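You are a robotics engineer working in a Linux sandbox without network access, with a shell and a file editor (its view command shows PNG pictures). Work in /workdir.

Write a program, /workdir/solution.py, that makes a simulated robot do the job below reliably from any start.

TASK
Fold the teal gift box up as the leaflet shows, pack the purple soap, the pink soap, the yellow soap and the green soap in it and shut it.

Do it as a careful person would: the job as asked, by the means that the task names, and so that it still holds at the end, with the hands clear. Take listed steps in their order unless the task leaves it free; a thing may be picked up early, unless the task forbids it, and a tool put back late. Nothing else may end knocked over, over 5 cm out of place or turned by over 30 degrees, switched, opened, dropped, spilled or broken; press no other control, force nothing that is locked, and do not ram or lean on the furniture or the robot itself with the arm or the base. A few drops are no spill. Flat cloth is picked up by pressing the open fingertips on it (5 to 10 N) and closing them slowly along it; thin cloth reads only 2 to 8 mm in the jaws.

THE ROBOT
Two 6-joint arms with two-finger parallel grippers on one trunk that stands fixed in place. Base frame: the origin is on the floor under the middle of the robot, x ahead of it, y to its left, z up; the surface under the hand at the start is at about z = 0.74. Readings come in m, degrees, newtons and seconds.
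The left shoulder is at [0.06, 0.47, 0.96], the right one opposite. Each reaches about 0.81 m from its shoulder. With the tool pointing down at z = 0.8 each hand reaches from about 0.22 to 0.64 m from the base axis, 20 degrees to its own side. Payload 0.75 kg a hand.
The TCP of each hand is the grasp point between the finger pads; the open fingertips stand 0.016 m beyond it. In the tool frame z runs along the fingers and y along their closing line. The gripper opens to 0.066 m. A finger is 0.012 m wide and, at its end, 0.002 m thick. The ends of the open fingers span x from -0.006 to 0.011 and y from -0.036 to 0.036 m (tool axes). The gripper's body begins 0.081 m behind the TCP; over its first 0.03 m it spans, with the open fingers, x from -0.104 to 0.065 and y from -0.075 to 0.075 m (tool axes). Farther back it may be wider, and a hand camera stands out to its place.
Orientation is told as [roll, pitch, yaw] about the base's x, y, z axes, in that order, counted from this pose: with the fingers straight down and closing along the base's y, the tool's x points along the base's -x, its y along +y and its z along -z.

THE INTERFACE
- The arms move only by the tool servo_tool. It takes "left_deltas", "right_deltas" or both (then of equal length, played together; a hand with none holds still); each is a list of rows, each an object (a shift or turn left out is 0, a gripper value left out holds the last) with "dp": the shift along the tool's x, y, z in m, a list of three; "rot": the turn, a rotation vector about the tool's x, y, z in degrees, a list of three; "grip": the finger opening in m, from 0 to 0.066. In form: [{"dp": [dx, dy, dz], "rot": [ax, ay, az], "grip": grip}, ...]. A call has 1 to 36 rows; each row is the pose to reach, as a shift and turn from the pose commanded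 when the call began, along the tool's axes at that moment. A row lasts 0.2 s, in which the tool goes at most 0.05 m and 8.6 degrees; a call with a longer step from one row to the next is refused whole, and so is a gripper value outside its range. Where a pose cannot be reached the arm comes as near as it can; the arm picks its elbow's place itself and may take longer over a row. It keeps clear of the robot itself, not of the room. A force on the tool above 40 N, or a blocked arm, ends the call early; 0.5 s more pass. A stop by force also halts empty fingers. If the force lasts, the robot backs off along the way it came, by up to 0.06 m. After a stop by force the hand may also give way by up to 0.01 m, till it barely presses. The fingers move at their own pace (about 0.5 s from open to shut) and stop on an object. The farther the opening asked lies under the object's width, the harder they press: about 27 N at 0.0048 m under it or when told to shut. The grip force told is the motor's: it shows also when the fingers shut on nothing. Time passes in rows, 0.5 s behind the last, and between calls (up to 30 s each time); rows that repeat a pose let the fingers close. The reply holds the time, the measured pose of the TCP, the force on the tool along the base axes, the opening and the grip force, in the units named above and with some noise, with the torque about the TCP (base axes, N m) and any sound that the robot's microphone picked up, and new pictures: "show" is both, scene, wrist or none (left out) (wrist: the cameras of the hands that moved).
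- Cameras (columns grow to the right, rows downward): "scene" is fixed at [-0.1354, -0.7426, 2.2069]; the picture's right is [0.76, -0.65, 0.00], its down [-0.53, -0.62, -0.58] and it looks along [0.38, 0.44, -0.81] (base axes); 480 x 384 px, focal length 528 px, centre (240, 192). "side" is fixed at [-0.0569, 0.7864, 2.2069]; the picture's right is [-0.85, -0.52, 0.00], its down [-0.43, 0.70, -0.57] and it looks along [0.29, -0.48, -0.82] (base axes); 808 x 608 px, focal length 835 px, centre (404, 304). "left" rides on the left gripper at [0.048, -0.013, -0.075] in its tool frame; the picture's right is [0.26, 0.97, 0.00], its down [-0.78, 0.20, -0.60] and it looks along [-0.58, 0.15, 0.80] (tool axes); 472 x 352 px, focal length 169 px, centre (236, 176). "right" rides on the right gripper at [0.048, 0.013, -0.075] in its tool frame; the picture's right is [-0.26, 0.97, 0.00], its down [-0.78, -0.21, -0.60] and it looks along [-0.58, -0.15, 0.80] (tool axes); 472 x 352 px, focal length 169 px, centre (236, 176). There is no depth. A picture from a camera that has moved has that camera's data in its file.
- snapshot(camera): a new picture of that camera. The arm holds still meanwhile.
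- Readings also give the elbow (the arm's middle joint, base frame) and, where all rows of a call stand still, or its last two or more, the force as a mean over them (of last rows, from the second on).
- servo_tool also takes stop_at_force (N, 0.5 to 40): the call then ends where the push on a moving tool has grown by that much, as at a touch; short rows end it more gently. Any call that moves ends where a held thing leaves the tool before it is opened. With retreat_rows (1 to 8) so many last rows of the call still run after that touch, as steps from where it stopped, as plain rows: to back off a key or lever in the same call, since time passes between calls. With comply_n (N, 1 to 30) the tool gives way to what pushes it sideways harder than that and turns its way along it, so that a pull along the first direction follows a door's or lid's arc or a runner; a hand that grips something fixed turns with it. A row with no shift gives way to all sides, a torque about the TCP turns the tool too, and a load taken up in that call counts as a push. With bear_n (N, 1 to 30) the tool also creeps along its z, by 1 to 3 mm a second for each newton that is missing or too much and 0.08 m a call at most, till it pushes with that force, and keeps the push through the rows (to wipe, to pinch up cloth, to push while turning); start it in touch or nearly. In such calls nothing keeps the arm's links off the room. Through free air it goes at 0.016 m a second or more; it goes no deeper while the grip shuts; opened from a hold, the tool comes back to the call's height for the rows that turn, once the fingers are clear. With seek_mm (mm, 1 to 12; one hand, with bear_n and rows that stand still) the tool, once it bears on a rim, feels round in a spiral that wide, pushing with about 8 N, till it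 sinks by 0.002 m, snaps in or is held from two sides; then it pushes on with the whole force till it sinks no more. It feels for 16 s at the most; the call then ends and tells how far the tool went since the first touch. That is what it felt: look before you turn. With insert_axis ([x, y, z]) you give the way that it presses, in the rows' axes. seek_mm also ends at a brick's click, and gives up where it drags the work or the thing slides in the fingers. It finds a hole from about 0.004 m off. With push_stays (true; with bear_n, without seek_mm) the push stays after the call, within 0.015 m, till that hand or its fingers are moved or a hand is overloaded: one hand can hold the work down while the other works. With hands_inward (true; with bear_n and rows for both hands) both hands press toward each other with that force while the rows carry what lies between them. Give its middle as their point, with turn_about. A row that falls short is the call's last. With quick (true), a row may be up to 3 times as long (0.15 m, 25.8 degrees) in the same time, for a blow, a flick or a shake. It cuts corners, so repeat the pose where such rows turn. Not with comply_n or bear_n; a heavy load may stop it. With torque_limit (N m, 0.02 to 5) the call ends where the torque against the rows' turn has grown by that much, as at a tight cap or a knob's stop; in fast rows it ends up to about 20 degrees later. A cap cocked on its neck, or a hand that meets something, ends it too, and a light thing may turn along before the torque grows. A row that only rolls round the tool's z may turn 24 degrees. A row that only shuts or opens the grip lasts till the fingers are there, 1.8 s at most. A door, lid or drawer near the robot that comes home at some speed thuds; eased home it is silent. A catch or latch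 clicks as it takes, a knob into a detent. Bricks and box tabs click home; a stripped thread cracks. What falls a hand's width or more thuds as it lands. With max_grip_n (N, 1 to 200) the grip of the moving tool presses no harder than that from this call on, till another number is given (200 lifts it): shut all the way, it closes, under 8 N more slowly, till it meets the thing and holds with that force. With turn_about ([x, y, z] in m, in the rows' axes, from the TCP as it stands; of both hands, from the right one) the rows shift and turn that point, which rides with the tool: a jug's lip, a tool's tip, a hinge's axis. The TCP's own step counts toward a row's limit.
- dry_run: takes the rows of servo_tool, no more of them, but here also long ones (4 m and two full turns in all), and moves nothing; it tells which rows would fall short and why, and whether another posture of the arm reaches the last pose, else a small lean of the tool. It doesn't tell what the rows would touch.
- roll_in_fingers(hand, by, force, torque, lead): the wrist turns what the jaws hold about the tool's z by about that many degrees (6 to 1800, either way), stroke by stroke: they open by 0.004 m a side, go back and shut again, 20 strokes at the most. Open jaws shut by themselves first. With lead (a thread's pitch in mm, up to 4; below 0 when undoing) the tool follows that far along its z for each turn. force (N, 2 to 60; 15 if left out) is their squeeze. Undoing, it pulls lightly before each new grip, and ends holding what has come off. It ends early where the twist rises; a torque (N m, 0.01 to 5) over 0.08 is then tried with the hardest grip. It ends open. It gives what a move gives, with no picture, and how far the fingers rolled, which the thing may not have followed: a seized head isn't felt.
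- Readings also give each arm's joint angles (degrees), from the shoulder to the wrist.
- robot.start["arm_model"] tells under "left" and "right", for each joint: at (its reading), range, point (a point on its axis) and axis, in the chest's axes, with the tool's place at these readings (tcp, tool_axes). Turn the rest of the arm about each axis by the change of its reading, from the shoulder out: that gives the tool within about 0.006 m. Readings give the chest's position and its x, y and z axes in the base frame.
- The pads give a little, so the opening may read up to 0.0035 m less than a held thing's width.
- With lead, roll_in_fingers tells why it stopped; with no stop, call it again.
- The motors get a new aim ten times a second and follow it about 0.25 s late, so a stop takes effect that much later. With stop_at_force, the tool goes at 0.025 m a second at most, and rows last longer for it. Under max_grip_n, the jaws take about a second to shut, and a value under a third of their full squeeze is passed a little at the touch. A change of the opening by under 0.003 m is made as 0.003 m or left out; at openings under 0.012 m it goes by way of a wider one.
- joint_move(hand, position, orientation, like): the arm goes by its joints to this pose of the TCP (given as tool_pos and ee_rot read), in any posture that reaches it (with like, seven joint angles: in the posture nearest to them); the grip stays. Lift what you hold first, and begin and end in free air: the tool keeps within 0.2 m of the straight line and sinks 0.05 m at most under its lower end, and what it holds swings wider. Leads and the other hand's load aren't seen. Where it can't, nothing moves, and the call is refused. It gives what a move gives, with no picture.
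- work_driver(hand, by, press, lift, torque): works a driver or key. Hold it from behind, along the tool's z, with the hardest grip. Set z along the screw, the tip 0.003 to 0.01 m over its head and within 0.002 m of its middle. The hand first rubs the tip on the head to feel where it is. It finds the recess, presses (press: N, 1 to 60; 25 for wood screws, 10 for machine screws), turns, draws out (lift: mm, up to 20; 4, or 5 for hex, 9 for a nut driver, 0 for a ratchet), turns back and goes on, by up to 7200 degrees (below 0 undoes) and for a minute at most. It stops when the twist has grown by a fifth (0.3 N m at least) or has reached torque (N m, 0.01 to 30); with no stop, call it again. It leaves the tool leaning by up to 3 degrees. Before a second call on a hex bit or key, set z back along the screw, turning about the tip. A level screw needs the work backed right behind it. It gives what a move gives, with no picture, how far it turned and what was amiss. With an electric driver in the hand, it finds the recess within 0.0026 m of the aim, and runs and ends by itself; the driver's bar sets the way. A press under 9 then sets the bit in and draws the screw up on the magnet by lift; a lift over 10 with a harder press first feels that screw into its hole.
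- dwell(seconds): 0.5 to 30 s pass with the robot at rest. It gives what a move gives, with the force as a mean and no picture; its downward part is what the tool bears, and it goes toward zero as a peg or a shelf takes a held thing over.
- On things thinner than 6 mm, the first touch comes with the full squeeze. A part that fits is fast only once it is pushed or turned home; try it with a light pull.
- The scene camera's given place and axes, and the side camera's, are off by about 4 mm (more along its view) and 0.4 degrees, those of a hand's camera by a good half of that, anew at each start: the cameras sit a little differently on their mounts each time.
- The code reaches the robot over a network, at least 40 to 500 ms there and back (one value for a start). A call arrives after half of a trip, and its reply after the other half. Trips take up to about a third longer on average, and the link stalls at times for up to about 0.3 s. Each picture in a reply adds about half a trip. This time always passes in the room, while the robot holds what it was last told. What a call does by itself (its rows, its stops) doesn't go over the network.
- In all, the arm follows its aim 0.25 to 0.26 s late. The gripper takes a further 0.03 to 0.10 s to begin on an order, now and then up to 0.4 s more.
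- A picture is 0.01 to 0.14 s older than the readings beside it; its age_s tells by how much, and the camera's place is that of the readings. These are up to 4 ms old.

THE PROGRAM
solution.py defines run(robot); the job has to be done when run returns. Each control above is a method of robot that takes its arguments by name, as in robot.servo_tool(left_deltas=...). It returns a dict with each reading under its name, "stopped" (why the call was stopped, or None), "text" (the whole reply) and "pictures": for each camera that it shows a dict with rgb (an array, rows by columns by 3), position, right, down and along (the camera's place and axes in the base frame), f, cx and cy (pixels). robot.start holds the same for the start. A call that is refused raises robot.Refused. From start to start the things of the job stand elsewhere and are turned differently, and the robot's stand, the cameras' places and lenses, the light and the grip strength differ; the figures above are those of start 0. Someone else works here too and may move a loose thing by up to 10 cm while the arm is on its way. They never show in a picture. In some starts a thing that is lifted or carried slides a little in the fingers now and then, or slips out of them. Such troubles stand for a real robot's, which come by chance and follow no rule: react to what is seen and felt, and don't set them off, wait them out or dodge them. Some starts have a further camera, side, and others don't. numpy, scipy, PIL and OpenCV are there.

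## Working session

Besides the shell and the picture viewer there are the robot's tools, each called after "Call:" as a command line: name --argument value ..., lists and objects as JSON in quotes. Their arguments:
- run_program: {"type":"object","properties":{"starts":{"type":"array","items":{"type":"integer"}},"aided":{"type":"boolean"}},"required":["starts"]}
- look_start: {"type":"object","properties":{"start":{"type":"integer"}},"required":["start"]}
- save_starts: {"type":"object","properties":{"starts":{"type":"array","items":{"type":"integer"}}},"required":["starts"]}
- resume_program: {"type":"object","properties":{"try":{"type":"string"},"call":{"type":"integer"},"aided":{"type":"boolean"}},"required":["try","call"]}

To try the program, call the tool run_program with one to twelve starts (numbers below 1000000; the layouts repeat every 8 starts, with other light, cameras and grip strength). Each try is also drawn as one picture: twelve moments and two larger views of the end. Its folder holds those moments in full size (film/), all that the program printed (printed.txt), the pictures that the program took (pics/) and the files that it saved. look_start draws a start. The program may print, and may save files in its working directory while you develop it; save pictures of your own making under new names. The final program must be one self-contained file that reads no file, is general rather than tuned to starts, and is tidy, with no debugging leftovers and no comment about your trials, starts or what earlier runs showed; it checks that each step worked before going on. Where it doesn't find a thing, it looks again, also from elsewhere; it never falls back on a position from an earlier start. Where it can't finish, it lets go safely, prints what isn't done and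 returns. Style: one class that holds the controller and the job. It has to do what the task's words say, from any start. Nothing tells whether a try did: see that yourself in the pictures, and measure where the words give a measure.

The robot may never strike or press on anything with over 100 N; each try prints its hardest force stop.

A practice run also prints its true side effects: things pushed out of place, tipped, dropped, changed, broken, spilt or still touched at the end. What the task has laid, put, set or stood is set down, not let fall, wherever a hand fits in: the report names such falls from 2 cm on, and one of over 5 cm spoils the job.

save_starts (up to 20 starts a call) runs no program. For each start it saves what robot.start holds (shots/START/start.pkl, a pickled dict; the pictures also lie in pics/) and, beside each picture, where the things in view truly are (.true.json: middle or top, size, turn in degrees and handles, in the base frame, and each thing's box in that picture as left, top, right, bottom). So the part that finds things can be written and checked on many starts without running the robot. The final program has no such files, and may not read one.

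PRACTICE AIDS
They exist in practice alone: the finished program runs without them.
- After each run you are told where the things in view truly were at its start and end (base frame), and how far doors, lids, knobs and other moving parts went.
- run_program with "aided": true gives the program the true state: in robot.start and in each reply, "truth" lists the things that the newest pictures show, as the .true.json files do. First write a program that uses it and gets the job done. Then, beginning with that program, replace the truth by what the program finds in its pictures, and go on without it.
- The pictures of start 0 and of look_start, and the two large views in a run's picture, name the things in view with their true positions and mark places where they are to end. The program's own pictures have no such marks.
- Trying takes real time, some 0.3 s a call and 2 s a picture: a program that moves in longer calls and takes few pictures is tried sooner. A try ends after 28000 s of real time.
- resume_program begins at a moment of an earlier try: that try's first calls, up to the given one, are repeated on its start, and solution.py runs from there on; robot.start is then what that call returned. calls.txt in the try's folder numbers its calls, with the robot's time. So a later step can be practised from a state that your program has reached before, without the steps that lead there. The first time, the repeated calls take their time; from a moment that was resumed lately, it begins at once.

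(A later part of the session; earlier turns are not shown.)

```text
truly, at the start (base frame, m): teal gift box middle [0.402, -0.002, 0.741], turned -84.0 degrees; purple soap middle [0.443, 0.202, 0.749], turned -75.0 degrees; teal gift box inside top [0.404, -0.002, 0.743], turned -84.0 degrees; pink soap middle [0.613, 0.293, 0.749], turned -123.0 degrees; yellow soap middle [0.379, -0.273, 0.749], turned -95.0 degrees; green soap middle [0.563, -0.224, 0.749], turned -65.0 degrees; teal gift box left side middle [0.388, 0.13, 0.741], turned to 0.0 degrees (shut 90.0, open 0.0); teal gift box left back ear middle [0.467, 0.137, 0.741], turned to 0.0 degrees (shut 90.0, open 0.0); teal gift box left front ear middle [0.307, 0.121, 0.741], turned to 0.0 degrees (shut 90.0, open 0.0); teal gift box right front ear middle [0.335, -0.142, 0.741], turned to 0.0 degrees (shut 90.0, open 0.0); teal gift box right side middle [0.416, -0.133, 0.741], turned to 0.0 degrees (shut 90.0, open 0.0); teal gift box left lid wing middle [0.545, 0.136, 0.741], turned to 0.0 degrees (shut 90.0, open 0.0); teal gift box right back ear middle [0.494, -0.125, 0.741], turned to 0.0 degrees (shut 90.0, open 0.0); teal gift box back wall middle [0.481, 0.006, 0.741], turned to -0.0 degrees (shut 90.0, open 0.0); teal gift box front wall middle [0.323, -0.01, 0.741], turned to -0.0 degrees (shut 90.0, open 0.0); teal gift box wall top middle [0.299, -0.013, 0.741], turned to -0.0 degrees (shut 90.0, open 0.0)
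truly, at the end (base frame, m): teal gift box middle [0.369, 0.047, 0.741], turned -177.0 degrees; purple soap middle [0.392, 0.046, 0.752], turned -177.0 degrees; teal gift box inside top [0.369, 0.046, 0.743], turned -177.0 degrees; pink soap middle [0.442, 0.05, 0.752], turned -177.0 degrees; yellow soap middle [0.346, 0.04, 0.752], turned -179.0 degrees; green soap middle [0.294, 0.042, 0.752], turned -178.0 degrees; teal gift box wall top middle [0.366, 0.103, 0.783], turned to 82.7 degrees (shut 90.0, open 0.0); teal gift box front wall middle [0.366, 0.106, 0.762], turned to 89.3 degrees (shut 90.0, open 0.0); teal gift box inner wall middle [0.366, 0.099, 0.763], turned to 96.2 degrees (shut 90.0, open 0.0); teal gift box lid flap middle [0.366, 0.095, 0.765], turned to 85.7 degrees (shut 90.0, open 0.0); teal gift box left front ear middle [0.452, 0.107, 0.762], turned to 89.5 degrees (shut 90.0, open 0.0); teal gift box lid middle [0.369, 0.04, 0.782], turned to 93.7 degrees (shut 90.0, open 0.0); teal gift box right front ear middle [0.28, 0.099, 0.762], turned to 89.5 degrees (shut 90.0, open 0.0); teal gift box left lid wing middle [0.474, 0.048, 0.767], turned to 97.3 degrees (shut 90.0, open 0.0); teal gift box left side middle [0.48, 0.053, 0.762], turned to 89.7 degrees (shut 90.0, open 0.0); teal gift box back wall middle [0.372, -0.013, 0.762], turned to 87.0 degrees (shut 90.0, open 0.0)
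truly, parts that move: teal gift box left side turns from 90 (shut) to 0 (open) degrees: 0 at the start, 0 to 130.8 on the way, 89.7 at the end; teal gift box left back ear turns from 90 (shut) to 0 (open) degrees: 0 at the start, -0.5 to 144 on the way, 93.5 at the end; teal gift box left front ear turns from 90 (shut) to 0 (open) degrees: 0 at the start, -0.2 to 142.9 on the way, 89.5 at the end; teal gift box right front ear turns from 90 (shut) to 0 (open) degrees: 0 at the start, 0 to 142.6 on the way, 89.5 at the end; teal gift box right side turns from 90 (shut) to 0 (open) degrees: 0 at the start, -0.1 to 131.6 on the way, 88.6 at the end; teal gift box left lid wing turns from 90 (shut) to 0 (open) degrees: 0 at the start, 0 to 163.5 on the way, 97.3 at the end; teal gift box right back ear turns from 90 (shut) to 0 (open) degrees: 0 at the start, -0.1 to 144.3 on the way, 93.5 at the end; teal gift box back wall turns from 90 (shut) to 0 (open) degrees: -0 at the start, -0.1 to 90.8 on the way, 87 at the end
The box is folded, packed and shut.

start 72: the program ran to its end; ended at 1042 s after 505 calls; force stops 0; side effects: none; picture: runs/122_start72/film.png
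truly, at the start (base frame, m): teal gift box middle [0.388, -0.002, 0.741], turned -101.0 degrees; purple soap middle [0.404, 0.27, 0.749], turned -46.0 degrees; teal gift box inside top [0.389, -0.002, 0.743], turned -101.0 degrees; pink soap middle [0.604, 0.185, 0.749], turned -60.0 degrees; yellow soap middle [0.395, -0.284, 0.749], turned -68.0 degrees; green soap middle [0.506, -0.23, 0.749], turned -107.0 degrees; teal gift box right side middle [0.363, -0.131, 0.741], turned to 0.0 degrees (shut 90.0, open 0.0); teal gift box right back ear middle [0.441, -0.146, 0.741], turned to 0.0 degrees (shut 90.0, open 0.0); teal gift box right front ear middle [0.283, -0.116, 0.741], turned to 0.0 degrees (shut 90.0, open 0.0); teal gift box left front ear middle [0.333, 0.143, 0.741], turned to 0.0 degrees (shut 90.0, open 0.0); teal gift box right lid wing middle [0.519, -0.151, 0.741], turned to 0.0 degrees (shut 90.0, open 0.0); teal gift box left side middle [0.413, 0.128, 0.741], turned to 0.0 degrees (shut 90.0, open 0.0); teal gift box wall top middle [0.286, 0.018, 0.741], turned to -0.0 degrees (shut 90.0, open 0.0); teal gift box front wall middle [0.309, 0.013, 0.741], turned to -0.0 degrees (shut 90.0, open 0.0); teal gift box inner wall middle [0.263, 0.022, 0.741], turned to -0.0 degrees (shut 90.0, open 0.0); teal gift box back wall middle [0.466, -0.017, 0.741], turned to -0.0 degrees (shut 90.0, open 0.0)
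truly, at the end (base frame, m): teal gift box middle [0.373, 0.047, 0.741], turned -178.0 degrees; purple soap middle [0.397, 0.044, 0.752], turned -177.0 degrees; teal gift box inside top [0.373, 0.045, 0.743], turned -178.0 degrees; pink soap middle [0.447, 0.046, 0.752], turned -177.0 degrees; yellow soap middle [0.349, 0.051, 0.752], turned -177.0 degrees; green soap middle [0.3, 0.044, 0.752], turned -178.0 degrees; teal gift box wall top middle [0.371, 0.103, 0.783], turned to 83.3 degrees (shut 90.0, open 0.0); teal gift box front wall middle [0.371, 0.106, 0.762], turned to 89.3 degrees (shut 90.0, open 0.0); teal gift box inner wall middle [0.371, 0.099, 0.763], turned to 95.6 degrees (shut 90.0, open 0.0); teal gift box lid flap middle [0.371, 0.095, 0.763], turned to 84.9 degrees (shut 90.0, open 0.0); teal gift box left front ear middle [0.457, 0.106, 0.762], turned to 89.5 degrees (shut 90.0, open 0.0); teal gift box lid middle [0.373, 0.04, 0.781], turned to 94.5 degrees (shut 90.0, open 0.0); teal gift box left lid wing middle [0.479, 0.046, 0.766], turned to 95.4 degrees (shut 90.0, open 0.0); teal gift box left side middle [0.485, 0.052, 0.762], turned to 89.6 degrees (shut 90.0, open 0.0); teal gift box back wall middle [0.375, -0.013, 0.762], turned to 87.1 degrees (shut 90.0, open 0.0); teal gift box right lid wing middle [0.268, 0.038, 0.766], turned to 96.2 degrees (shut 90.0, open 0.0)
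truly, parts that move: teal gift box right side turns from 90 (shut) to 0 (open) degrees: 0 at the start, 0 to 131.3 on the way, 88.6 at the end; teal gift box right back ear turns from 90 (shut) to 0 (open) degrees: 0 at the start, 0 to 143.9 on the way, 91.4 at the end; teal gift box right front ear turns from 90 (shut) to 0 (open) degrees: 0 at the start, 0 to 143.9 on the way, 89.5 at the end; teal gift box left front ear turns from 90 (shut) to 0 (open) degrees: 0 at the start, 0 to 143.5 on the way, 89.5 at the end; teal gift box right lid wing turns from 90 (shut) to 0 (open) degrees: 0 at the start, 0 to 161.6 on the way, 96.2 at the end; teal gift box left side turns from 90 (shut) to 0 (open) degrees: 0 at the start, 0 to 133.1 on the way, 89.6 at the end; teal gift box wall top turns from 90 (shut) to 0 (open) degrees: -0 at the start, -3.6 to 94 on the way, 83.3 at the end; teal gift box front wall turns from 90 (shut) to 0 (open) degrees: -0 at the start, -4.5 to 92.4 on the way, 89.3 at the end
The box is folded, packed and shut.

start 73: the program ran to its end; ended at 1048 s after 502 calls; force stops 0; side effects: none; picture: runs/122_start73/film.png
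truly, at the start (base frame, m): teal gift box middle [0.38, 0.002, 0.741], turned -94.0 degrees; purple soap middle [0.305, 0.281, 0.749], turned -85.0 degrees; teal gift box inside top [0.382, 0.001, 0.743], turned -94.0 degrees; pink soap middle [0.574, 0.206, 0.749], turned -94.0 degrees; yellow soap middle [0.306, -0.218, 0.749], turned -99.0 degrees; green soap middle [0.549, -0.213, 0.749], turned -49.0 degrees; teal gift box left front ear middle [0.309, 0.139, 0.741], turned to 0.0 degrees (shut 90.0, open 0.0); teal gift box left side middle [0.39, 0.133, 0.741], turned to 0.0 degrees (shut 90.0, open 0.0); teal gift box front wall middle [0.301, 0.007, 0.741], turned to -0.0 degrees (shut 90.0, open 0.0); teal gift box left back ear middle [0.469, 0.127, 0.741], turned to 0.0 degrees (shut 90.0, open 0.0); teal gift box wall top middle [0.277, 0.009, 0.741], turned to -0.0 degrees (shut 90.0, open 0.0); teal gift box inner wall middle [0.254, 0.011, 0.741], turned to -0.0 degrees (shut 90.0, open 0.0); teal gift box back wall middle [0.46, -0.004, 0.741], turned to -0.0 degrees (shut 90.0, open 0.0); teal gift box right front ear middle [0.29, -0.124, 0.741], turned to 0.0 degrees (shut 90.0, open 0.0); teal gift box left lid wing middle [0.546, 0.112, 0.741], turned to 0.0 degrees (shut 90.0, open 0.0); teal gift box right side middle [0.371, -0.13, 0.741], turned to 0.0 degrees (shut 90.0, open 0.0)
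truly, at the end (base frame, m): teal gift box middle [0.368, 0.045, 0.741], turned -177.0 degrees; purple soap middle [0.392, 0.04, 0.752], turned -170.0 degrees; teal gift box inside top [0.368, 0.043, 0.743], turned -177.0 degrees; pink soap middle [0.441, 0.044, 0.752], turned -176.0 degrees; yellow soap middle [0.344, 0.037, 0.752], turned -177.0 degrees; green soap middle [0.294, 0.038, 0.752], turned -177.0 degrees; teal gift box wall top middle [0.364, 0.101, 0.783], turned to 83.1 degrees (shut 90.0, open 0.0); teal gift box front wall middle [0.364, 0.104, 0.762], turned to 89.3 degrees (shut 90.0, open 0.0); teal gift box inner wall middle [0.364, 0.097, 0.763], turned to 95.8 degrees (shut 90.0, open 0.0); teal gift box lid flap middle [0.365, 0.092, 0.763], turned to 84.9 degrees (shut 90.0, open 0.0); teal gift box lid middle [0.368, 0.038, 0.781], turned to 94.6 degrees (shut 90.0, open 0.0); teal gift box right front ear middle [0.278, 0.095, 0.762], turned to 89.5 degrees (shut 90.0, open 0.0); teal gift box left lid wing middle [0.473, 0.046, 0.766], turned to 97.4 degrees (shut 90.0, open 0.0); teal gift box left side middle [0.479, 0.051, 0.762], turned to 89.4 degrees (shut 90.0, open 0.0); teal gift box back wall middle [0.371, -0.015, 0.762], turned to 87.1 degrees (shut 90.0, open 0.0); teal gift box right lid wing middle [0.262, 0.033, 0.766], turned to 95.1 degrees (shut 90.0, open 0.0)
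truly, parts that move: teal gift box left front ear turns from 90 (shut) to 0 (open) degrees: 0 at the start, 0 to 142.6 on the way, 89.5 at the end; teal gift box left side turns from 90 (shut) to 0 (open) degrees: 0 at the start, 0 to 129.1 on the way, 89.4 at the end; teal gift box front wall turns from 90 (shut) to 0 (open) degrees: -0 at the start, -7.1 to 92.5 on the way, 89.3 at the end; teal gift box left back ear turns from 90 (shut) to 0 (open) degrees: 0 at the start, 0 to 144.3 on the way, 89.8 at the end; teal gift box wall top turns from 90 (shut) to 0 (open) degrees: -0 at the start, -3.2 to 94.8 on the way, 83.1 at the end; teal gift box inner wall turns from 90 (shut) to 0 (open) degrees: -0 at the start, -4.5 to 125 on the way, 95.8 at the end; teal gift box back wall turns from 90 (shut) to 0 (open) degrees: -0 at the start, -1.5 to 90.7 on the way, 87.1 at the end; teal gift box right front ear turns from 90 (shut) to 0 (open) degrees: 0 at the start, 0 to 142 on the way, 89.5 at the end
The box is folded, packed and shut.

start 74: the program ran to its end; ended at 1042 s after 480 calls; force stops 0; side effects: none; picture: runs/122_start74/film.png
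truly, at the start (base frame, m): teal gift box middle [0.395, 0.04, 0.741], turned -89.0 degrees; purple soap middle [0.426, 0.257, 0.749], turned -124.0 degrees; teal gift box inside top [0.397, 0.04, 0.743], turned -89.0 degrees; pink soap middle [0.587, 0.273, 0.749], turned -65.0 degrees; yellow soap middle [0.304, -0.189, 0.749], turned -130.0 degrees; green soap middle [0.476, -0.22, 0.749], turned -68.0 degrees; teal gift box right front ear middle [0.317, -0.094, 0.741], turned to 0.0 degrees (shut 90.0, open 0.0); teal gift box left front ear middle [0.311, 0.17, 0.741], turned to 0.0 degrees (shut 90.0, open 0.0); teal gift box right side middle [0.399, -0.093, 0.741], turned to 0.0 degrees (shut 90.0, open 0.0); teal gift box left side middle [0.392, 0.172, 0.741], turned to 0.0 degrees (shut 90.0, open 0.0); teal gift box right back ear middle [0.478, -0.09, 0.741], turned to 0.0 degrees (shut 90.0, open 0.0); teal gift box front wall middle [0.316, 0.038, 0.741], turned to -0.0 degrees (shut 90.0, open 0.0); teal gift box wall top middle [0.292, 0.037, 0.741], turned to -0.0 degrees (shut 90.0, open 0.0); teal gift box inner wall middle [0.268, 0.037, 0.741], turned to -0.0 degrees (shut 90.0, open 0.0); teal gift box left back ear middle [0.471, 0.173, 0.741], turned to 0.0 degrees (shut 90.0, open 0.0); teal gift box back wall middle [0.475, 0.041, 0.741], turned to -0.0 degrees (shut 90.0, open 0.0)
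truly, at the end (base frame, m): teal gift box middle [0.375, 0.053, 0.741], turned -177.0 degrees; purple soap middle [0.401, 0.046, 0.752], turned -177.0 degrees; teal gift box inside top [0.375, 0.052, 0.743], turned -177.0 degrees; pink soap middle [0.448, 0.052, 0.752], turned -177.0 degrees; yellow soap middle [0.362, 0.05, 0.752], turned 178.0 degrees; green soap middle [0.302, 0.049, 0.752], turned -176.0 degrees; teal gift box wall top middle [0.372, 0.109, 0.783], turned to 82.8 degrees (shut 90.0, open 0.0); teal gift box front wall middle [0.372, 0.112, 0.762], turned to 89.3 degrees (shut 90.0, open 0.0); teal gift box inner wall middle [0.372, 0.105, 0.763], turned to 96.2 degrees (shut 90.0, open 0.0); teal gift box lid flap middle [0.372, 0.101, 0.764], turned to 85.4 degrees (shut 90.0, open 0.0); teal gift box left front ear middle [0.458, 0.114, 0.762], turned to 89.5 degrees (shut 90.0, open 0.0); teal gift box lid middle [0.376, 0.046, 0.781], turned to 94.1 degrees (shut 90.0, open 0.0); teal gift box right front ear middle [0.286, 0.104, 0.762], turned to 89.5 degrees (shut 90.0, open 0.0); teal gift box left lid wing middle [0.48, 0.054, 0.767], turned to 97.0 degrees (shut 90.0, open 0.0); teal gift box left side middle [0.487, 0.059, 0.762], turned to 89.6 degrees (shut 90.0, open 0.0); teal gift box right lid wing middle [0.27, 0.042, 0.767], turned to 96.8 degrees (shut 90.0, open 0.0)
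truly, parts that move: teal gift box right front ear turns from 90 (shut) to 0 (open) degrees: 0 at the start, 0 to 142.1 on the way, 89.5 at the end; teal gift box left front ear turns from 90 (shut) to 0 (open) degrees: 0 at the start, 0 to 140.1 on the way, 89.5 at the end; teal gift box right side turns from 90 (shut) to 0 (open) degrees: 0 at the start, 0 to 133.8 on the way, 88.6 at the end; teal gift box left side turns from 90 (shut) to 0 (open) degrees: 0 at the start, 0 to 131.9 on the way, 89.6 at the end; teal gift box right back ear turns from 90 (shut) to 0 (open) degrees: 0 at the start, -0.1 to 143.9 on the way, 92.2 at the end; teal gift box front wall turns from 90 (shut) to 0 (open) degrees: -0 at the start, -3.2 to 92.3 on the way, 89.3 at the end; teal gift box wall top turns from 90 (shut) to 0 (open) degrees: -0 at the start, -2.7 to 94.1 on the way, 82.8 at the end; teal gift box inner wall turns from 90 (shut) to 0 (open) degrees: -0 at the start, -5.8 to 121.8 on the way, 96.2 at the end
The box is folded, packed and shut.
```

```bash
cd /workdir; ls runs/122_start63 runs/122_start63/pics; cat runs/122_start63/printed.txt; cat dev/p2_cal.py
```

```text
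runs/122_start63:
calls.txt
film
film.png
pics
printed.txt
solution.py

runs/122_start63/pics:
000_left.json
000_left.png
000_right.json
000_right.png
000_scene.json
000_scene.png
000_side.json
000_side.png
002_scene.json
002_scene.png
003_side.json
003_side.png
004_left.json
004_left.png
005_right.json
005_right.png
006_left.json
006_left.png
006_right.json
006_right.png
007_left.json
007_left.png
007_right.json
007_right.png
009_left.json
009_left.png
009_right.json
009_right.png
010_left.json
010_left.png
010_right.json
010_right.png
012_left.json
012_left.png
012_right.json
012_right.png
013_left.json
013_left.png
013_right.json
013_right.png
021_scene.json
021_scene.png
022_side.json
022_side.png
023_left.json
023_left.png
024_right.json
024_right.png
025_left.json
025_left.png
025_right.json
025_right.png
026_left.json
026_left.png
026_right.json
026_right.png
028_left.json
028_left.png
028_right.json
028_right.png
029_left.json
029_left.png
029_right.json
029_right.png
031_left.json
031_left.png
031_right.json
031_right.png
032_left.json
032_left.png
032_right.json
032_right.png
040_scene.json
040_scene.png
041_side.json
041_side.png
042_left.json
042_left.png
043_right.json
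043_right.png
044_left.json
044_left.png
044_right.json
044_right.png
045_left.json
045_left.png
045_right.json
045_right.png
047_left.json
047_left.png
047_right.json
047_right.png
048_left.json
048_left.png
048_right.json
048_right.png
050_left.json
050_left.png
050_right.json
050_right.png
051_left.json
051_left.png
051_right.json
051_right.png
survey: the pictures of the flat box do not agree
survey: the pictures of the flat box do not agree
survey: the pictures of the flat box do not agree
Giving up: the flat box is not found. Not done: find the box and the soaps, fold the sides up, fold the ears in, fold the front wall up, roll the inner wall over, fold the lid's flaps, fold the back wall up, pack the soaps, shut the lid.

    # ---- cameras ----

    @staticmethod
    def nominal_mount(hand):
        sign = SIGN[hand]
        return (np.array([0.0474, -sign * 0.0127, -0.0746]),
                np.array([[sign * 0.2565, 0.9665, 0.0], [-0.7755, sign * 0.2058, -0.5968],
                          [-0.5768, sign * 0.1531, 0.8024]]))

    def shot(self, camera, reply=None):
        """A picture with what is needed to place its camera."""
        picture = (reply or self.call("snapshot", camera=camera))["pictures"][camera]
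        shot = {"camera": camera, "rgb": picture["rgb"], "f": picture["f"],
                "centre": np.array([picture["cx"], picture["cy"]], float),
                "position": np.array(picture["position"]),
                "axes": np.array([picture["right"], picture["down"], picture["along"]])}
        if camera in HANDS:
            shot["joints"] = self.read_joints(camera)
            shot["width"] = self.reading[camera + "_gripper_width"]
        return self.balanced(shot)

    def balanced(self, shot):
        """The shot without its camera's brightness and colour cast, as its first view of the table shows them.
        Overexposed red is restored as wood would have it."""
        camera = shot["camera"]
        red, green, blue = cv2.split(np.float32(shot["rgb"]))
        restored = (red > 245) * (green + np.minimum(0.75 * (green - blue), 0.19 * green))
        shot = dict(shot, rgb=cv2.merge([np.maximum(red, restored), green, blue]), overexposed=red > 245)
        if camera not in self.gain:
            table = from_above(shot, np.arange(0.3, 0.6, 0.005), np.arange(-0.45, 0.45, 0.005), self.box[2])
            wood = table[self.colours(table)[1] > 0.05]
            if len(wood) > 500:
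                self.gain[camera] = WOOD / np.median(wood, 0)
        return dict(shot, rgb=np.float32(shot["rgb"] * self.gain.get(camera, 1)))

    def tool_view(self, shot, mount):
        position, axes = self.nominal_mount(shot["camera"])
        return dict(shot, position=position + mount[:3] / 1000, axes=axes @ from_vector(np.radians(mount[3:])).T)

    def view(self, shot, offset=None, error=None):
        """The shot with its camera where it truly was; error is a further shift (mm) and turn (degrees)."""
        hand = shot["camera"]
        position, axes = shot["position"], shot["axes"]
        if hand in HANDS:
            local = self.tool_view(shot, self.mount[hand])
            at, tool = self.links(hand, shot["joints"] + (self.offset[hand] if offset is None else offset))[:2]
            position, axes = at + tool @ local["position"], local["axes"] @ tool.T
        if error is not None:
            position, axes = position + error[:3] / 1000, axes @ from_vector(np.radians(error[3:])).T
        return dict(shot, position=position, axes=axes)

    def calibrate_mount(self, hand, shots):
        """Find how the hand camera sits on its mount from the outline of the open fingers."""
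        points, along, inside = [], [], []
        for sign in (1, -1):
            for (start, end), count in zip(FINGER_EDGES, (24, 4, 20, 6)):
                flip, jaw = np.array([1, sign, 1]), shots[0]["width"] / 2 * Y
                points += [(start + part * (end - start) + jaw) * flip for part in np.linspace(0, 1, count)]
                along += [(end - start) * flip * 0.01] * count
                inside += [(np.array([0, 0.006, min(-0.01, start[2] - 0.005)]) + jaw) * flip] * count
        points, along, inside = np.array(points), np.array(along), np.array(inside)

        def outline(mount):
            view = self.tool_view(shots[0], mount)
            pixels = project(view, points)
            normals = (project(view, points + along) - pixels) @ [[0, 1], [-1, 0]]
            normals *= np.sign(((pixels - project(view, inside)) * normals).sum(1))[:, None]
            return pixels, normals / np.linalg.norm(normals, axis=1)[:, None]

        mount = np.zeros(6)
        for reach in (16, 10, 5, 3, 2):
            pixels, normals = outline(mount)
            offsets = np.arange(-reach - 3, reach + 3.01, 0.25)
            found = []
            for shot in shots:
                light = profiles(shot["rgb"] @ np.float32([0.3, 0.59, 0.11]), pixels, normals, offsets)
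                rise = np.nan_to_num(light[:, 16:-8] - light[:, 8:-16]) * (light[:, :-24] < 90)
                height, place = peaks(rise, offsets[12:-12])
                found.append((pixels + place[:, None] * normals, height > 20))

            def residuals(trial):
                at, across = outline(trial)
                gaps = [((target - at) * across).sum(1)[good] for target, good in found]
                return np.r_[soften(np.concatenate(gaps) / 0.5, max(reach / 3, 1)), trial / [2, 2, 2, 0.25, 0.25, 0.25]]

            mount = least_squares(residuals, mount).x
        self.mount[hand] = mount

    # ---- the flat blank ----

    @staticmethod
    def colours(rgb):
        """How teal and how much like bare wood each pixel is."""
        red, green, blue = np.moveaxis(rgb.astype(np.float32), 2, 0)
        total = red + green + blue + 30
        teal = (np.minimum(green, blue) - red - 1.5 * np.maximum(green - blue - 0.04 * total, 0)) / total
        return teal, np.minimum((red - blue) / total, (red - 70) / 300)

    @staticmethod
    def blank_distance():
        """Signed distance to the flat blank's outline on a 1 mm grid about the box frame's origin."""
        mask = cv2.morphologyEx((BLANK > 0).astype(np.uint8), cv2.MORPH_CLOSE, np.ones((5, 5), np.uint8))
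        return (cv2.distanceTransform(1 - mask, cv2.DIST_L2, 5) - cv2.distanceTransform(mask, cv2.DIST_L2, 5)) / 1000

    def find_blank(self, shots):
        """The blank's rough place: where it covers the most teal and the least wood in the fixed cameras."""
        cell, score = 0.004, 0
        xs, ys = np.arange(0, 0.9, cell), np.arange(-0.6, 0.6, cell)
        for shot in shots:
            teal, wood = self.colours(from_above(shot, xs, ys, self.box[2]))
            score = score + (teal > 0.06).astype(np.float32) - (wood > 0.08)
        distance = self.blank_distance()
        local = np.stack(np.meshgrid(*[np.arange(-75, 76) * cell] * 2, indexing="ij"), -1)
        best = (-np.inf, None)
        for yaw in range(-90, 91, 2):
            index = np.round(local @ turn(Z, yaw)[:2, :2] * 1000 + 500).astype(int)
            gap = distance[index[..., 0], index[..., 1]]
            pattern = ((gap < 0) - 1.0 * ((gap >= 0) & (gap < 0.015))).astype(np.float32)
            match = cv2.filter2D(score, -1, pattern, borderType=cv2.BORDER_CONSTANT) / (gap < 0).sum()
            if match.max() > best[0]:
                row, column = np.unravel_index(match.argmax(), match.shape)
                best = (match.max(), np.array([xs[row], ys[column], self.box[2], yaw]))
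        return best[1] if best[0] > 0.35 else None

    def rough_offsets(self, hand, shots):
        """Joint offsets that lay the border between teal and wood roughly on the blank's outline."""
        distance = self.blank_distance()
        axes, origin = self.box_frame()
        borders = []
        for shot in shots:
            teal, wood = self.colours(shot["rgb"])
            near_wood = cv2.dilate((wood > 0.08).astype(np.uint8), np.ones((5, 5), np.uint8)) > 0
            pixels = np.argwhere((teal > 0.06) & near_wood)[::8, ::-1] + 0.5
            spots = on_level(self.view(shot), pixels, origin[2] + CARD)
            borders.append(pixels[np.linalg.norm(spots - origin, axis=1) < 0.33])

        def residuals(offset, scale):
            gaps = []
            for shot, pixels in zip(shots, borders):
                local = (on_level(self.view(shot, offset), pixels, origin[2] + CARD) - origin) @ axes
                gaps.append(map_coordinates(distance, local[:, :2].T * 1000 + 500, order=1, mode="nearest"))
            return np.r_[soften(np.concatenate(gaps) / 0.01, scale), offset / [1, 1, 1, 3, 3, 3]]

        for scale in (3, 1, 0.4):
            self.offset[hand] = least_squares(residuals, self.offset[hand], args=(scale,)).x

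    # ---- following the box as it is folded ----

    def votes(self, shots):
        """For each shot its view, and a thinned-out set of its teal (+1) and wood (-1) pixels."""
        samples = []
        for shot in shots:
            teal, wood = self.colours(cv2.resize(shot["rgb"], None, fx=0.2, fy=0.2, interpolation=cv2.INTER_AREA))
            vote = (teal > 0.06).astype(float) - (wood > 0.08)
            samples.append((self.view(shot), np.argwhere(vote)[:, ::-1] * 5 + 2.5, vote[vote != 0]))
        return samples

    @staticmethod
    def votes_covered(samples, box, folds):
        panels = placed_panels(box, folds)
        return np.concatenate([vote[covered(view, pixels, panels)] for view, pixels, vote in samples])

    def agreement(self, samples):
        """Near 1 where the model lies on teal, less where it lies on wood."""
        votes = self.votes_covered(samples, self.box, self.folds)
        return votes.sum() / (len(votes) + 20)

    def search_box(self, samples, boxes, guesses):
        """From the best of these places and each guess at some creases, move the
        model till it covers the most teal and the least wood."""
        unsure = list(guesses[0])

        def score(values):
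            return self.votes_covered(samples, values[:4], {**self.folds, **dict(zip(unsure, values[4:]))}).sum()

        def climb(values):
            best = score(values)
            for size in (8, 4, 2, 1, 2, 1):
                moved = True
                while moved:
                    moved = False
                    for step in np.vstack([steps, -steps]) * size:
                        trial = values + step
                        value = score(trial) if np.all(trial[4:] > -5) else best
                        if value > best + 2 * size:
                            best, values, moved = value, trial, True
            return values

        steps = np.delete(np.diag([0.002, 0.002, 0, 1.0] + [3.0] * len(unsure)), 2, 0)
        starts = [max((np.r_[box, [guess[name] for name in unsure]] for box in boxes), key=score) for guess in guesses]
        ends = [climb(start) for start in starts]
        values = ends[np.argmax([score(end) - 5 * rank for rank, end in enumerate(ends)])]
        self.box = values[:4]
        self.folds.update(zip(unsure, values[4:]))

    def rim_edges(self, view, panels, reach):
        """The rim points that are seen against the table: panel, point, pixel where it is, edge normal."""
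        index, local, outward = RIMS
        rotations, shifts = panels[0][index], panels[1][index]
        above = np.einsum("ni,ni->n", rotations[..., 2], view["position"] - shifts) > CARD / 2
        local = local + CARD * above[:, None] * Z

        def seen(points):
            return project(view, np.einsum("nij,nj->ni", rotations, points) + shifts)
        pixels = seen(local)
        normals = (seen(local + np.cross(outward, Z) * 0.001) - pixels) @ [[0, 1], [-1, 0]]
        normals *= np.sign(((seen(local + outward * 0.001) - pixels) * normals).sum(1))[:, None]
        normals /= np.linalg.norm(normals, axis=1)[:, None] + 1e-12
        strip = np.maximum(((seen(local * [1, 1, 0] + CARD * ~above[:, None] * Z) - pixels) * normals).sum(1), 0)
        beyond = pixels + (strip[:, None] + 3) * normals
        free = ~covered(view, beyond, panels) & ~covered(view, beyond + reach * normals, panels)
        free &= covered(view, pixels - 2.5 * normals, panels)
        offsets = np.arange(-reach - 4, reach + 4.01, 0.5)
        teal = np.nan_to_num(profiles(self.colours(view["rgb"])[0], pixels, normals, offsets))
        red = np.nan_to_num(profiles(view["rgb"][..., 0], beyond, normals, offsets))
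        fall = (teal[:, 6:-10] - teal[:, 10:-6]) * (teal[:, 2:-14] > 0.05) * (red[:, 10:-6] > 80)
        height, place = peaks(fall, offsets[8:-8])
        good = free & (height > 0.05)
        return index[good], local[good], (pixels + place[:, None] * normals)[good], normals[good]

    def fit_box(self, shots, unsure, spread, reaches):
        """Fit the box, its creases and the arms' joint offsets to its outline in hand pictures,
        and keep the angles of the unsure creases."""
        loose = {name: 10.0 if name in unsure else 4.0 for name, angle in self.folds.items() if angle or name in unsure}
        count = 16 + len(loose)
        spread = np.r_[spread["offset"], spread["offset"], spread["box"], list(loose.values()),
                       np.tile(spread["camera"], len(shots))]
        start = np.r_[self.calibrated["left"], self.calibrated["right"], self.box,
                      [self.folds[name] for name in loose], np.zeros(6 * len(shots))]
        used = [np.r_[6 * HANDS.index(shot["camera"]) + np.arange(6), 12:count, count + 6 * number + np.arange(6)]
                for number, shot in enumerate(shots)]

        def scene(own, shot):
            folds = {**self.folds, **dict(zip(loose, own[10:]))}
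            return self.view(shot, own[:6], own[-6:]), placed_panels(own[6:10], folds)

        def gaps(own, shot, edges):
            (view, (rotations, shifts)), (index, local, pixels, normals) = scene(own, shot), edges
            points = np.einsum("nij,nj->ni", rotations[index], local) + shifts[index]
            return ((project(view, points) - pixels) * normals).sum(1)

        values = np.r_[self.offset["left"], self.offset["right"], start[12:]]
        for reach in reaches:
            found = [self.rim_edges(*scene(values[part], shot), reach) for part, shot in zip(used, shots)]
            for _ in range(3):
                normal, slope = np.diag(spread ** -2.0), (values - start) / spread ** 2
                for part, shot, edges in zip(used, shots, found):
                    gap = gaps(values[part], shot, edges)
                    jacobian = np.stack([(gaps(values[part] + nudge, shot, edges) - gap) / nudge.max()
                                         for nudge in np.diag(spread[part]) * 1e-3], 1)
                    weight = 1 / (1 + (gap / (reach / 4)) ** 2)
                    normal[np.ix_(part, part)] += jacobian.T @ (jacobian * weight[:, None])
                    slope[part] += jacobian.T @ (gap * weight)
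                values = values - np.linalg.solve(normal, slope)
        for shot, part in zip(shots, used):
            self.offset[shot["camera"]] = values[part[:6]]
        self.box = values[12:16]
        self.folds.update((name, angle) for name, angle in zip(loose, values[16:]) if name in unsure)
        self.report_sd = dict(zip(loose, np.sqrt(np.diag(np.linalg.inv(normal)))[16:]))

    def look(self, *guesses, hands=HANDS, helpers=(), earlier=()):
        """Find the box from where the hands are. Each guess holds angles that the same few creases may have."""
        guesses = guesses or ({},)
        shots = [*earlier, *(self.shot(hand) for hand in hands)]
        samples, last = self.votes(shots + [self.shot(camera) for camera in helpers]), self.box
        self.search_box(samples, [last], guesses)
        if self.agreement(samples) < 0.8:
            shifts, yaws = np.arange(-0.12, 0.121, 0.03), range(-40, 41, 20)
            self.search_box(samples, [last + [x, y, 0, yaw] for x in shifts for y in shifts for yaw in yaws], guesses)
        if self.agreement(samples) < 0.6:
            self.box = last
            raise Trouble("the box is not seen")
        self.report_fit = self.agreement(samples)
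        self.fit_box(shots, list(guesses[0]), LOOK_SPREAD, (8, 4, 2))
        for hand in HANDS:
            self.rebase(hand)
        return shots

    def inspect(self, *guesses):
        """Find the box from above; failing that, from the sides and with the help of the fixed cameras."""
        for pose, helpers in ((self.over_box, ()), (self.over_side, self.fixed), (self.over_box, self.fixed)):
            if self.attempt(self.rise_to, pose):
                with suppress(Trouble):
                    return self.look(*guesses, helpers=helpers)
        raise Trouble("the box is not seen")

    def look_closer(self, shots, guesses):
        """Add a view from straight above, which shows the flaps that these shots have edge-on."""
        self.rise_to(self.over_middle)
        self.look(*guesses, earlier=shots)
        self.rise_to(self.over_box)

    def approach(self, goals, height=None):
        """Hover over the goals that a function gives, find the box from there, and go down to them."""
        for _ in range(3):
            self.travel({hand: self.raised(goal, height) for hand, goal in goals().items()}, height, hold=2)
            last = self.box
            self.look()
            if self.stands_at(last):
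                self.travel(goals(), height)
                return
            self.rise_to(self.over_box)
        raise Trouble("the box does not stay where it is")

    # ---- the table and the soaps ----

    def find_edge(self, shots):
        """The x at which the wood begins, beside the box."""
        xs, found = np.arange(0.19, 0.32, 0.001), []
        for shot in shots:
            ys = SIGN[shot["camera"]] * np.arange(0.2, 0.36, 0.005)
            wood = self.colours(from_above(self.view(shot), xs, ys, self.box[2]))[1]
            height, place = peaks(np.median(wood[6:] - wood[:-6], 1)[None], xs[3:-3])
            found += list(place[height > 0.03])
        if not found:
            raise Trouble("the table's edge is not seen")
        return np.mean(found)

    def soap_votes(self, view, name):
        """+1 where a view has that soap's colour, -1 where it has another, and less where that tells little."""
        hue, saturation, value = cv2.split(cv2.cvtColor(np.float32(view["rgb"] / WOOD[0]), cv2.COLOR_RGB2HSV))
        low, high = SOAP_HUES[name]
        coloured = (saturation > 0.2) & (value > 0.3)
        own = (coloured | (saturation * value > 0.13)) & ((hue - low) % 360 < high - low)
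        if name == "yellow":  # it is richer or lighter than the wood
            rich = view["rgb"][..., 2] < 0.6 * view["rgb"][..., 1]
            own &= rich & (value > 0.5) | coloured & (hue > 44) & (value > 0.95)
        doubt = np.ones_like(value)
        for rotation, shift, (parent, *_, outline) in zip(*placed_panels(self.box, self.folds), PANELS.values()):
            if parent:  # a wall may hide the soap
                doubt[silhouette(view, outline @ rotation.T[:2] + shift)] = 0.25
        doubt[view["overexposed"]] = 0.1
        print_like = (name == "green") & (value < 0.62)  # the lid's print in the shade
        return np.where(own, 1 - 0.75 * print_like, -doubt * coloured)

    @staticmethod
    def fit_soap(samples, level):
        """The place at which a soap's outline covers most of its colour in these views and their votes,
        and the largest share of the outline that has the colour."""
        spots = np.vstack([on_level(view, np.argwhere(vote == 1)[:, ::-1] + 0.5, level + 0.014)[:, :2]
                           for view, vote in samples])
        counts, xs, ys = np.histogram2d(*spots.T, [np.arange(0.2, 0.8, 0.01), np.arange(-0.6, 0.6, 0.01)])
        counts = cv2.GaussianBlur(counts, (0, 0), 2.5)
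        row, column = np.unravel_index(counts.argmax(), counts.shape)
        corners = SOAP * [[x, y, z] for x in (-0.5, 0.5) for y in (-0.5, 0.5) for z in (0, 1)]

        def inside(place):
            return [vote[silhouette(view, corners @ turn(Z, place[3]).T + place[:3])] for view, vote in samples]

        def score(place):
            return sum(votes.sum() for votes in inside(place))

        shifts = np.arange(-0.015, 0.03, 0.01)
        place = max((np.array([xs[row] + x, ys[column] + y, level, yaw])
                     for x in shifts for y in shifts for yaw in range(-90, 90, 15)), key=score)
        steps = np.diag([0.001, 0.001, 0, 1.5])[[0, 1, 3]]
        for size in (8, 4, 4, 2, 2, 1, 1, 0.5):
            for step in steps * size:
                trials = place + np.arange(-2, 3)[:, None] * step
                scores = np.array([score(trial) for trial in trials])
                place = trials[scores == scores.max()].mean(0)
        place[3] = (place[3] + 90) % 180 - 90
        return place, max(votes.clip(0).sum() / (len(votes) + 30) for votes in inside(place))

    def find_soap(self, name, shots, packed=False):
        """Note where the soap is seen in these shots, and tell whether it is seen at all."""
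        samples = [(view, self.soap_votes(view, name)) for view in map(self.view, shots)]
        place, share = self.fit_soap(samples, self.box[2] + CARD * packed)
        self.report_soap = share
        seen = share > (0.15 if packed else 0.25)
        if seen:
            self.soaps[name] = np.r_[place[:2], self.box[2], place[3]]
        return seen

    def find_soaps(self, names):
        """Look for these soaps over both sides of the table, then over the box, then with the fixed cameras."""
        for pose, cameras in ((self.over_side, HANDS), (self.over_box, HANDS),
                              (self.over_box, self.fixed), (self.over_side, self.fixed)):
            self.rise_to(pose)
            shots = [self.shot(camera) for camera in cameras]
            names = [name for name in names if not self.find_soap(name, shots)]
            if not names:
                return
        raise Trouble("the %s soap is not seen" % names[0])

    def survey(self):
        """Find the flat blank and the table's edge, and calibrate arms and hand cameras on the blank."""
        self.both(lambda hand: [self.over_side(hand)], hold=2, free=True)
        box = self.find_blank([self.shot(camera) for camera in self.fixed])
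        beside = [self.shot(hand) for hand in HANDS]
        if box is None:
            self.both(lambda hand: [self.over_box(hand)], hold=2, free=True)
            box = self.find_blank([self.view(self.shot(camera)) for camera in self.fixed + HANDS])
        if box is None:
            raise Trouble("the flat box is not seen")
        self.box, shots = box, []
        self.report("rough", self.box)
        frame = np.array([max(box[0], 0.39), 0.5 * box[1], box[2], 0])
        poses = [partial(self.pose, tip=tip, yaw=yaw, lean=lean, toward=toward, frame=frame)
                 for tip, yaw, lean, toward in SURVEY]
        for pose in poses + [self.over_box]:
            reply = self.both(lambda hand: [pose(hand)], hold=2, show="wrist", free=True)
            shots += [self.shot(hand, reply) for hand in HANDS]
        for hand in HANDS:
            own = [shot for shot in shots if shot["camera"] == hand]
            self.calibrate_mount(hand, own)
            self.rough_offsets(hand, own)
        self.fit_box(shots, (), SURVEY_SPREAD, (10, 6, 3, 2))
        self.report("fit", self.box)
        for hand in HANDS:
            self.rebase(hand)
        if min(self.agreement([sample]) for sample in self.votes(shots)) < 0.8:
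            raise Trouble("the pictures of the flat box do not agree")
        self.calibrated = dict(self.offset)
        self.edge = self.find_edge(beside)
        self.report("edge", self.edge)

    def report(self, *items):
        pass
```

```bash
cd /workdir; cat dev/mont.py; cat dev/mk.sh; cat dev/full.py; cat dev/sec.py; python3 dev/mont.py 122_start63 002_scene 003_side 006_left 006_right 009_left 009_right 012_left 012_right 2>&1 | tail -3
```

```text
import sys,cv2,numpy as np
t=[]
d=None
for a in sys.argv[1:]:
    if 'start' in a: d=a; continue
    im=cv2.resize(cv2.imread('runs/%s/pics/%s.png'%(d,a)),(354,264)); cv2.putText(im,d[4:]+' '+a,(3,14),0,.45,(255,255,255),1); t.append(im)
while len(t)%4: t.append(t[0]*0)
cv2.imwrite('/tmp/v.png',np.vstack([np.hstack(t[i:i+4]) for i in range(0,len(t),4)]))
#!/bin/bash
# usage: mk.sh experiment.py [checkpoint.pkl]
cd /workdir
cat dev/p[0-9]_*.py dev/dbg.py $1 > solution.py
if [ -n "$2" ]; then echo "STATE='$(base64 -w0 $2)'" >> solution.py; python3 -c "import pickle;print('resume at call',pickle.load(open('$2','rb'))['n'])"; else echo "STATE=None" >> solution.py; fi
python3 -m py_compile solution.py
def main(s):
    job(s)
    for _ in range(2):
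        s.wait(30); s.shot('left'); s.shot('right'); s.report('later')
# side section (box x-z plane) of card and hands at logged calls: sec.py run n1,n2,.. [y0 y1]
import sys,glob,pickle
src=''.join(open(f).read() for f in sorted(glob.glob('/workdir/dev/p[0-9]_*.py')))+open('/workdir/dev/dbg.py').read(); exec(src); exec(open('/workdir/dev/geo.py').read())
from PIL import Image,ImageDraw
def load(run):
    d=pickle.load(open(glob.glob('/workdir/runs/%s*/log.pkl'%run)[0],'rb')); s=Dev.__new__(Dev); s.__dict__.update(d); s.truth={}; s.n=0; return s
def at(s,n):
    s.truth={}
    for l in s.log:
        if l['n']>n: break
        s.n=l['n']; s.note(l['r']); last=l
        if 'left_tool_pos' in l['r']: s.reading=l['r']
    s.offset=last.get('offset',s.offset)
    s.folds={**last['folds'],**{k:t['now'] for k,t in s.truth.items() if 'now' in t and k in PANELS}}
    for k,t in s.truth.items():
        if 'now' in t and k not in PANELS: pass
    s.box=s.tbox()+(s.tdelta if s.tdelta is not None else 0)
if __name__=='__main__':
    s=load(sys.argv[1]); ns=[int(a) for a in sys.argv[2].split(',')]; ax=int(sys.argv[3]) if len(sys.argv)>3 else 0
    c0=float(sys.argv[4]) if len(sys.argv)>4 else 0; K=int(sys.argv[5]) if len(sys.argv)>5 else 2400
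    W=Image.new('RGB',(500*min(3,len(ns)),420*((len(ns)+2)//3)),'white'); D=ImageDraw.Draw(W)
    for i,n in enumerate(ns):
        at(s,n); A,o=s.box_frame(); ox,oy=500*(i%3)+250,420*(i//3)+400
        def px(P): return [(ox+(p[ax]-c0)*K,oy-p[2]*K) for p in P]
        for h,col in zip(HANDS,('red','blue')):
            F,B,_=hand_pts(s,h,s.read_joints(h)+s.offset[h],s.reading[h+'_gripper_width'])
            for x,y in px((np.vstack([F,B])-o)@A):
                if abs(x-ox)<248 and oy-400<y: D.point((x,y),col)
        for k,(R,t) in panel_poses(s.folds).items():
            P=np.c_[np.array(PANELS[k][3]),np.full(len(PANELS[k][3]),CARD/2)]@R.T+t; q=[(min(max(x,ox-249),ox+249),max(y,oy-400)) for x,y in px(P)]; D.line(q+q[:1],'teal',1)
        D.text((ox-240,oy-395),str(n),'black')
    W.save('/tmp/v.png')
```

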